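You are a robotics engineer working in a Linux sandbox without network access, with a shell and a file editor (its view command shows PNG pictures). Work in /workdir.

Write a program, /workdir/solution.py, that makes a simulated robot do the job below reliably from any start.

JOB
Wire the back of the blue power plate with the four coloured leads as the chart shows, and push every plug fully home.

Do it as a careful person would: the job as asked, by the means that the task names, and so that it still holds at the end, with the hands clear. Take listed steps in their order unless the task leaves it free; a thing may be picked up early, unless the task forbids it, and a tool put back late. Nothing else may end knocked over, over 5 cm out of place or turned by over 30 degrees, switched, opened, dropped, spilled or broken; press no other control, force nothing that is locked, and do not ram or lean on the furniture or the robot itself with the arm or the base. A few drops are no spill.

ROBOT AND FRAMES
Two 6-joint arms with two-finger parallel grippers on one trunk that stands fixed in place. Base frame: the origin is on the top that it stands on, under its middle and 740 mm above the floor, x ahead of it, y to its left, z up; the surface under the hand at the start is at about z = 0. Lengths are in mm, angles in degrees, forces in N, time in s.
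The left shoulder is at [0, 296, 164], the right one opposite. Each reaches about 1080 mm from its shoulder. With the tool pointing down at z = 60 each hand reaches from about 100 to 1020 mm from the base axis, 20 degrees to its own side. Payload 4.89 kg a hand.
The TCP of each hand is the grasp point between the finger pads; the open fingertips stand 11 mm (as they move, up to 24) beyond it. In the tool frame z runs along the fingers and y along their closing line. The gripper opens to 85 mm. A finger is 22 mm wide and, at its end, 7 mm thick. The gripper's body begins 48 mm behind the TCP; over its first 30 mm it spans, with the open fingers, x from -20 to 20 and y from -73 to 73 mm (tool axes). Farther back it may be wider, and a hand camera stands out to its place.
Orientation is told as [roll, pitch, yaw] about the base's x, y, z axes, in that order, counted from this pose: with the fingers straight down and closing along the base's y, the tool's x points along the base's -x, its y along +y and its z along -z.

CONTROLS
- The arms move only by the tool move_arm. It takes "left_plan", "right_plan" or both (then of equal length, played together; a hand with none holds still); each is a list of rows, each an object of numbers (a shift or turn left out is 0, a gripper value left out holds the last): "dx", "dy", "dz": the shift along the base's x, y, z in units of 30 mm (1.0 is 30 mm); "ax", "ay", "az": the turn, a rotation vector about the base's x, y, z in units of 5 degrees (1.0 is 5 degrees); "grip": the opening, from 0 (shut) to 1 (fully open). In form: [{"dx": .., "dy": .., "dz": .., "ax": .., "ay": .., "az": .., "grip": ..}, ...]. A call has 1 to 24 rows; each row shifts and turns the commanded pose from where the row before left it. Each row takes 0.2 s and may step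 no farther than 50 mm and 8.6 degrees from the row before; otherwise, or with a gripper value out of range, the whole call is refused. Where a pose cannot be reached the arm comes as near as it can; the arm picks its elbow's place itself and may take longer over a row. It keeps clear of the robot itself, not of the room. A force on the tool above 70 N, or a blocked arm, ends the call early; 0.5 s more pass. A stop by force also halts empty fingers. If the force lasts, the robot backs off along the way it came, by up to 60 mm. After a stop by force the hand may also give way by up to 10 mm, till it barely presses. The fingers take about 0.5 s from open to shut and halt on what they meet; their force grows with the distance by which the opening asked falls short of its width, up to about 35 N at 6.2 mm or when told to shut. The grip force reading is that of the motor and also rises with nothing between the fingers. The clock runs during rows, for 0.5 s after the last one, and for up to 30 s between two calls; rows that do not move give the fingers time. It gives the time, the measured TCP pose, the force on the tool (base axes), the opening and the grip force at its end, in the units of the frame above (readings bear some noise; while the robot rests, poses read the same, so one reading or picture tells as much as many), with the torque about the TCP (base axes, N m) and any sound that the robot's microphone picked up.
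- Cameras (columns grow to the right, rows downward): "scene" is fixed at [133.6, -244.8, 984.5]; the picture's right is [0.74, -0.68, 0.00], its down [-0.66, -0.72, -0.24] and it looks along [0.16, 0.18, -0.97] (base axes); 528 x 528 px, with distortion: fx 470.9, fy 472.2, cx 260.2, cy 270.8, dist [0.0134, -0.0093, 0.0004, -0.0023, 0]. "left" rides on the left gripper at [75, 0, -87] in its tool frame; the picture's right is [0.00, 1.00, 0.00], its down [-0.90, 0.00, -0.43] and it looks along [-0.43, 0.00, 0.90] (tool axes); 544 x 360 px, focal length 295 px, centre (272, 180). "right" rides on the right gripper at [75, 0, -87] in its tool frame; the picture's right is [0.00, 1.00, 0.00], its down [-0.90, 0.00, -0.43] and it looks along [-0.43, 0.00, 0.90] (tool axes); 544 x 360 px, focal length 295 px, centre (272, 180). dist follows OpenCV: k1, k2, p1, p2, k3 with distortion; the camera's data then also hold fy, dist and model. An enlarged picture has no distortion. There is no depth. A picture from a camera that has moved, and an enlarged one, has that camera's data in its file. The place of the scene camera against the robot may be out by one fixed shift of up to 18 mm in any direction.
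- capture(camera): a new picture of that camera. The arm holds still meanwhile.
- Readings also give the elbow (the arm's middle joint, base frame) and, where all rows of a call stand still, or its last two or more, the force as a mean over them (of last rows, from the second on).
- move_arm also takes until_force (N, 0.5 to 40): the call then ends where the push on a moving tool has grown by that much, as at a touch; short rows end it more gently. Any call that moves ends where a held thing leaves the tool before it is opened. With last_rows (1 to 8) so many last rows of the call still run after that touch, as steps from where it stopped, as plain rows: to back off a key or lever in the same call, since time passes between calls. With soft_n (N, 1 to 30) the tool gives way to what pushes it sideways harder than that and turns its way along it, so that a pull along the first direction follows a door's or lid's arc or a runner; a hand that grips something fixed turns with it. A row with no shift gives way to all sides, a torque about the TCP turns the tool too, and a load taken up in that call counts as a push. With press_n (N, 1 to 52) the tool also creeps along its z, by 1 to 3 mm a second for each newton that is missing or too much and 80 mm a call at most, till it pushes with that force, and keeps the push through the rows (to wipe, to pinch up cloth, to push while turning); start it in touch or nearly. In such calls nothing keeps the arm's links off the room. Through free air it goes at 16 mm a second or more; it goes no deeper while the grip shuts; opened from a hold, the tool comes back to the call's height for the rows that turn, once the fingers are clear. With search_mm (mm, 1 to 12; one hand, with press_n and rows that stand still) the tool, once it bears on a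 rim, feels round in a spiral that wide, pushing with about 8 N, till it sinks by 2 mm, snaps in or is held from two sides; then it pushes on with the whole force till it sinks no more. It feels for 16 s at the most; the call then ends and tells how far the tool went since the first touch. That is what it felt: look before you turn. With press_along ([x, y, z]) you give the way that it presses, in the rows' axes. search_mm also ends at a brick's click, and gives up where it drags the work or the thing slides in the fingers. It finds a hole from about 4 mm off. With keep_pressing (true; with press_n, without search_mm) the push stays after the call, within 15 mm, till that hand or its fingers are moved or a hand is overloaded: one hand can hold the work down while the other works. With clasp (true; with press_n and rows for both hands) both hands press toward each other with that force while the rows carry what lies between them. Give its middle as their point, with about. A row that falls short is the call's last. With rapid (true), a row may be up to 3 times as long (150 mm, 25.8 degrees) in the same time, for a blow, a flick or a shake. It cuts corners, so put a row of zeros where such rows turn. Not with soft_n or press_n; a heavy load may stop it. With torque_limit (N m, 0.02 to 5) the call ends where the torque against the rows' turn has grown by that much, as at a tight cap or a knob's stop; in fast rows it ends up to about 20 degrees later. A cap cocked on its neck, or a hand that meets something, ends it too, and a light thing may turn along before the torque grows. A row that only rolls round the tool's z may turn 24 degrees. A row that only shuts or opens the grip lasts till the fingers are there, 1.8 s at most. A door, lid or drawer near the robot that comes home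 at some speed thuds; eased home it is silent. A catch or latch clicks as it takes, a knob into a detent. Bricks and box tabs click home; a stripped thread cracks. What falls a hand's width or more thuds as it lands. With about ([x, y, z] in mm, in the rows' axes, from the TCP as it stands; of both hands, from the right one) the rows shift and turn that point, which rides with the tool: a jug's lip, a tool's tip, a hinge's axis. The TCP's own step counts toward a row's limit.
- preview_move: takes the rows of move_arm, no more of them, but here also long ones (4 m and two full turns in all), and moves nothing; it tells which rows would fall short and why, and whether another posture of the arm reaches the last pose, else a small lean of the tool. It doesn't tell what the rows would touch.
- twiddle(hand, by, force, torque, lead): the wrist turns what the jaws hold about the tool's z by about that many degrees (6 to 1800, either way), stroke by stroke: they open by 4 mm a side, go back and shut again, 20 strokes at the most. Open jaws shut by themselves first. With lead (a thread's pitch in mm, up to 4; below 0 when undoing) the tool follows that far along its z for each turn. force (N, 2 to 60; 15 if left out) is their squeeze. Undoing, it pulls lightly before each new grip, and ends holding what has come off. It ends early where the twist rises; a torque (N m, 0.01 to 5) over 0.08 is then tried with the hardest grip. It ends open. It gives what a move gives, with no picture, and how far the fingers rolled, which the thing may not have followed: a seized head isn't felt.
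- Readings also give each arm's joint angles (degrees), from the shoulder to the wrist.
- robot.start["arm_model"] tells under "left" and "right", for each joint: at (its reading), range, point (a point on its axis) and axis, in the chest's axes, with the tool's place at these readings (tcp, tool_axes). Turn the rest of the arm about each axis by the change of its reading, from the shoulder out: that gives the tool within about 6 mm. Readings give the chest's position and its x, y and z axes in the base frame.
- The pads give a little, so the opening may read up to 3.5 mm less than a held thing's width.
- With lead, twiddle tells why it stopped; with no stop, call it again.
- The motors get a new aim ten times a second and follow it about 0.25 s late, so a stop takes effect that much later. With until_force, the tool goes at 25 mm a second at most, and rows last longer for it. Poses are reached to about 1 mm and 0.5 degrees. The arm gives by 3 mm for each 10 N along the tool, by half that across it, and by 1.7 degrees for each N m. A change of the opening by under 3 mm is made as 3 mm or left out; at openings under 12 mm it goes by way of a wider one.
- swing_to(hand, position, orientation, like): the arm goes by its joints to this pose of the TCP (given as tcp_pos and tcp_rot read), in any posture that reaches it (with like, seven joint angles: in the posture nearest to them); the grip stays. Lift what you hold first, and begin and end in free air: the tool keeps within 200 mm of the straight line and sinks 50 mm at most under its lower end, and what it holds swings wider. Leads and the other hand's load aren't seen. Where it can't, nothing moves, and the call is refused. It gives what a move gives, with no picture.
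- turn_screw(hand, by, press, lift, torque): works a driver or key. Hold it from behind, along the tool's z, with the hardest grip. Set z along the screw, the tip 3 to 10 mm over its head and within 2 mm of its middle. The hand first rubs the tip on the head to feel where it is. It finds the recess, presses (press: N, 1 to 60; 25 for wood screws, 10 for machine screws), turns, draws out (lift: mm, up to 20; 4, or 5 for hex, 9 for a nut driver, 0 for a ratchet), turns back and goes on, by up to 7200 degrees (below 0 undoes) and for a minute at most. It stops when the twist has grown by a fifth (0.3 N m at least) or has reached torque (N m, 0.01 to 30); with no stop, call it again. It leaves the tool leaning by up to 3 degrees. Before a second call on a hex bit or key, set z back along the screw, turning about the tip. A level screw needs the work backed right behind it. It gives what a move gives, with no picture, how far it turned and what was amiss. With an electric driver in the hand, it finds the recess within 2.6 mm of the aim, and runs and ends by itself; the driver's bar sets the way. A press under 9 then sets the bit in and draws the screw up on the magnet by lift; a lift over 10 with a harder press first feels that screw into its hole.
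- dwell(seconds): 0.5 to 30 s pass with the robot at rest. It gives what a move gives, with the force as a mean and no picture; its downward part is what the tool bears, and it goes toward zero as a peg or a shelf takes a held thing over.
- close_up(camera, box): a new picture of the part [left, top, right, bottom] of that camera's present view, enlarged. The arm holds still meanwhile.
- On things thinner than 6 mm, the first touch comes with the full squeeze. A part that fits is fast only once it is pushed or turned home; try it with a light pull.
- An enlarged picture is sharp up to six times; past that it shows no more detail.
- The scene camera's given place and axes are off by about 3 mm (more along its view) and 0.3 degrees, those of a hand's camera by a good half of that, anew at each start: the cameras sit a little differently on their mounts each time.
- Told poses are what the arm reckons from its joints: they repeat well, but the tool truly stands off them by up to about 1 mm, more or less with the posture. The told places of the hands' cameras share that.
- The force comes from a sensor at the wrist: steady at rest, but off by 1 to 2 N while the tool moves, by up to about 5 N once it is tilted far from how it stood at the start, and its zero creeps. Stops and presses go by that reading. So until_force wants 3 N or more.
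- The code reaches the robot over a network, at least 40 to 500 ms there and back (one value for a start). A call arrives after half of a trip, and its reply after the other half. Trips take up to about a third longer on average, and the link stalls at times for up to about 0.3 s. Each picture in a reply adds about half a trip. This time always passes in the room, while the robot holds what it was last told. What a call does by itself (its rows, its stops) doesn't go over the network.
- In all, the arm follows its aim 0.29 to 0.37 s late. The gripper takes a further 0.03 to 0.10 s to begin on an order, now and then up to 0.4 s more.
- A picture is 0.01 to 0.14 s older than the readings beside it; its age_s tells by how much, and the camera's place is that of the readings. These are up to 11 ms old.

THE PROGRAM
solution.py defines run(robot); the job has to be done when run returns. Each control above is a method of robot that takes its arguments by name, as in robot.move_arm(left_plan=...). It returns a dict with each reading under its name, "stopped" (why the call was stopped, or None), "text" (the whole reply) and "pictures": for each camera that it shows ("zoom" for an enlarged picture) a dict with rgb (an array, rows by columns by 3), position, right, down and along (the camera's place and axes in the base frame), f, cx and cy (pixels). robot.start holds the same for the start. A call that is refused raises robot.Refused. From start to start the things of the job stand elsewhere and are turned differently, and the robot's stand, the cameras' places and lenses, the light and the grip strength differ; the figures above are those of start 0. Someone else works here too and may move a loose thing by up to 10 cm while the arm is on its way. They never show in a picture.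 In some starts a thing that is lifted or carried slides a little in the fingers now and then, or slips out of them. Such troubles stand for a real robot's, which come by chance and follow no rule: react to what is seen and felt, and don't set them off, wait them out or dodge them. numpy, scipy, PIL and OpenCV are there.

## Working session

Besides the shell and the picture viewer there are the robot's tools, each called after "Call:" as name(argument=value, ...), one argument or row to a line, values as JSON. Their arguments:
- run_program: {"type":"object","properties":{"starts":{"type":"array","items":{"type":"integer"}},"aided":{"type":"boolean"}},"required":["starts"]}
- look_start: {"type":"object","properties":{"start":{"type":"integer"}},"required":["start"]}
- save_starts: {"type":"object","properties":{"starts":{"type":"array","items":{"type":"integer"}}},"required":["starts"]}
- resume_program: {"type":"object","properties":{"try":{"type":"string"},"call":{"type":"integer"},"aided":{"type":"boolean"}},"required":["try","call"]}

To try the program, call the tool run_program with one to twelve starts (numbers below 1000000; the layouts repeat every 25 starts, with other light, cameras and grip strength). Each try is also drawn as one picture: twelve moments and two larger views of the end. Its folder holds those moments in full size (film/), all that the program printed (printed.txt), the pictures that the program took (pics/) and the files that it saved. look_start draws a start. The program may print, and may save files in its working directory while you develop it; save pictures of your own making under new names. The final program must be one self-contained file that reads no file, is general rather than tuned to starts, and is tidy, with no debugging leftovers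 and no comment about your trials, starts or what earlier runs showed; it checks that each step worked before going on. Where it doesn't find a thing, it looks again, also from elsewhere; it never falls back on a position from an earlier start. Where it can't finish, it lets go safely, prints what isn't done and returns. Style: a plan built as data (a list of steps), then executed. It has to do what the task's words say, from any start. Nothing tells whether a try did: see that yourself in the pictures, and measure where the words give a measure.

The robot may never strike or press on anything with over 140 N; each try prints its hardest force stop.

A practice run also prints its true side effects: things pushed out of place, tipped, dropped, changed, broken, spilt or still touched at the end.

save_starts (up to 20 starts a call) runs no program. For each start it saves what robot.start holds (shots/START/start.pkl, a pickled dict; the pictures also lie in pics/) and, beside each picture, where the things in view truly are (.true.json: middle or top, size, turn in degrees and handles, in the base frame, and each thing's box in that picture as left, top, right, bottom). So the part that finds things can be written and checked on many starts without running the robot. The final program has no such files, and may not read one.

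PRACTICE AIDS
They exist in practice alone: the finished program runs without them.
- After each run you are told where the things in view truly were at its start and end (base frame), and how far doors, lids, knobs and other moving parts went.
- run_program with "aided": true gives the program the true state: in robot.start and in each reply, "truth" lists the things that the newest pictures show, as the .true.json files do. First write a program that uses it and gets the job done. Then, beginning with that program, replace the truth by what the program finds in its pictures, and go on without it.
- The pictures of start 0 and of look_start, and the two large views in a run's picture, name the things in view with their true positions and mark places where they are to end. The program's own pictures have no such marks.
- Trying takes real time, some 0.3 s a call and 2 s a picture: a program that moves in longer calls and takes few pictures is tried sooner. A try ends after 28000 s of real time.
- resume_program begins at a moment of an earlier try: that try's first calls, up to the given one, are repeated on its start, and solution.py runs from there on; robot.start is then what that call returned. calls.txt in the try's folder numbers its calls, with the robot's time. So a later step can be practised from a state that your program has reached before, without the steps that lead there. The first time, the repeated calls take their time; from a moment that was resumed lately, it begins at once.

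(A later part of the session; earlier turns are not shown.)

View /workdir/runs/042_start384/film.png

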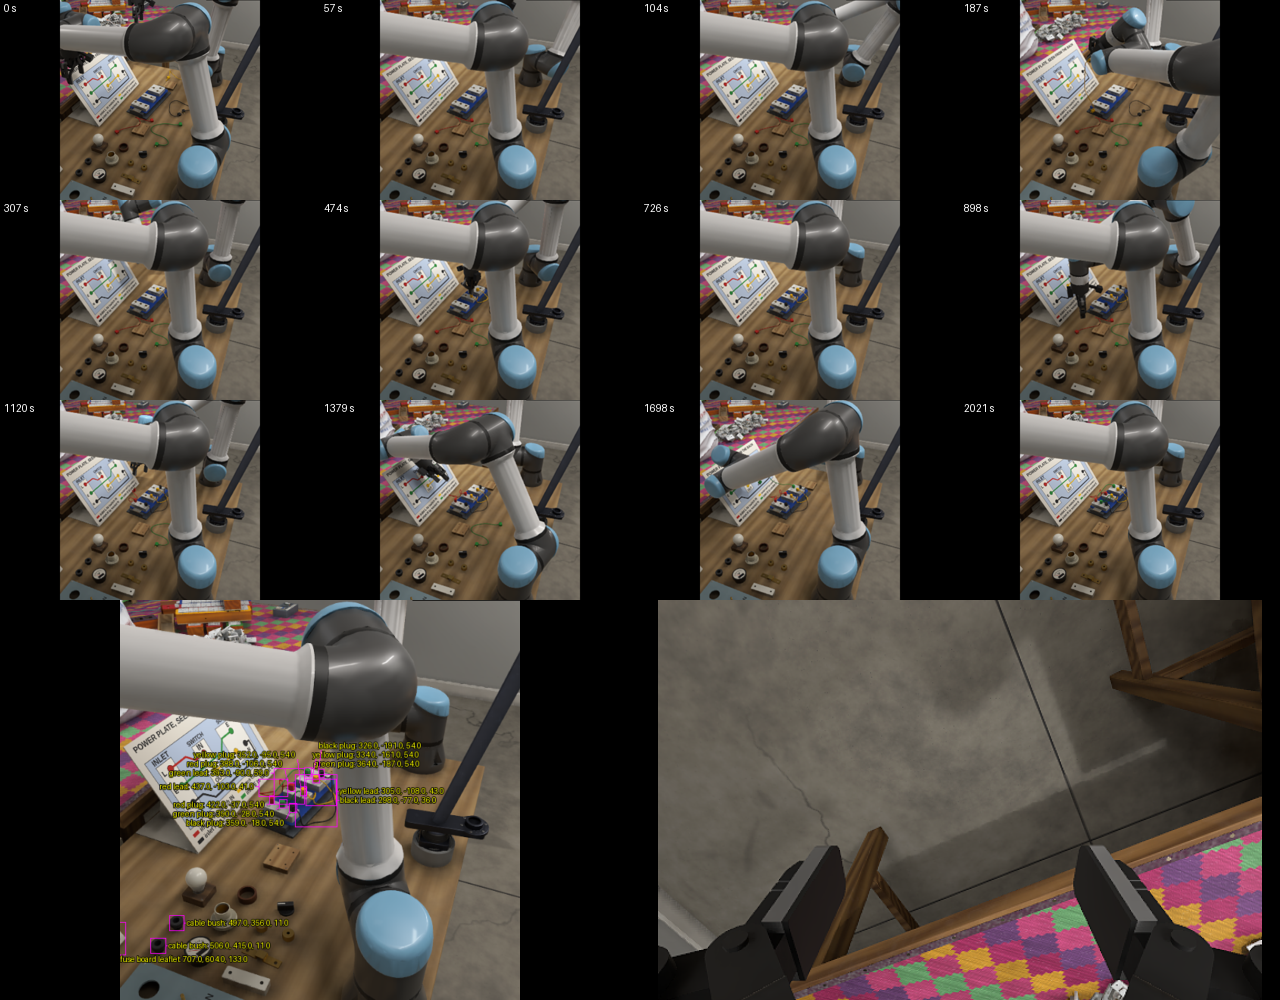

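```bash
cd /workdir; cmp solution.py runs/042_start377/solution.py && echo "same file as the last run"; grep -n -i "trial\|start [0-9]\|debug\|truth\|pickle\|open(\|TODO\|layout" solution.py; head -24 solution.py
```

```text
same file as the last run
"""Wire the back of the power plate with the four leads, and push every plug home.

The hand cameras find the plate, the clutter, the cords and the plugs. One hand lifts a plug by its pin; the other takes
it from behind, feels it into its terminal and presses it home. Each plug is then checked by feel and by sight.
Job.plan() lists the steps, and run() carries them out.
"""

import contextlib
import functools
import heapq
import itertools
from collections import namedtuple

import cv2
import numpy as np
from scipy import ndimage
from scipy.optimize import least_squares
from scipy.sparse.csgraph import connected_components
from scipy.spatial import cKDTree
from scipy.spatial.distance import cdist
from scipy.spatial.transform import Rotation

# ---------------------------------------------------------------- geometry
# A pose is a 4x4 matrix; lengths are in mm, angles in degrees.
```

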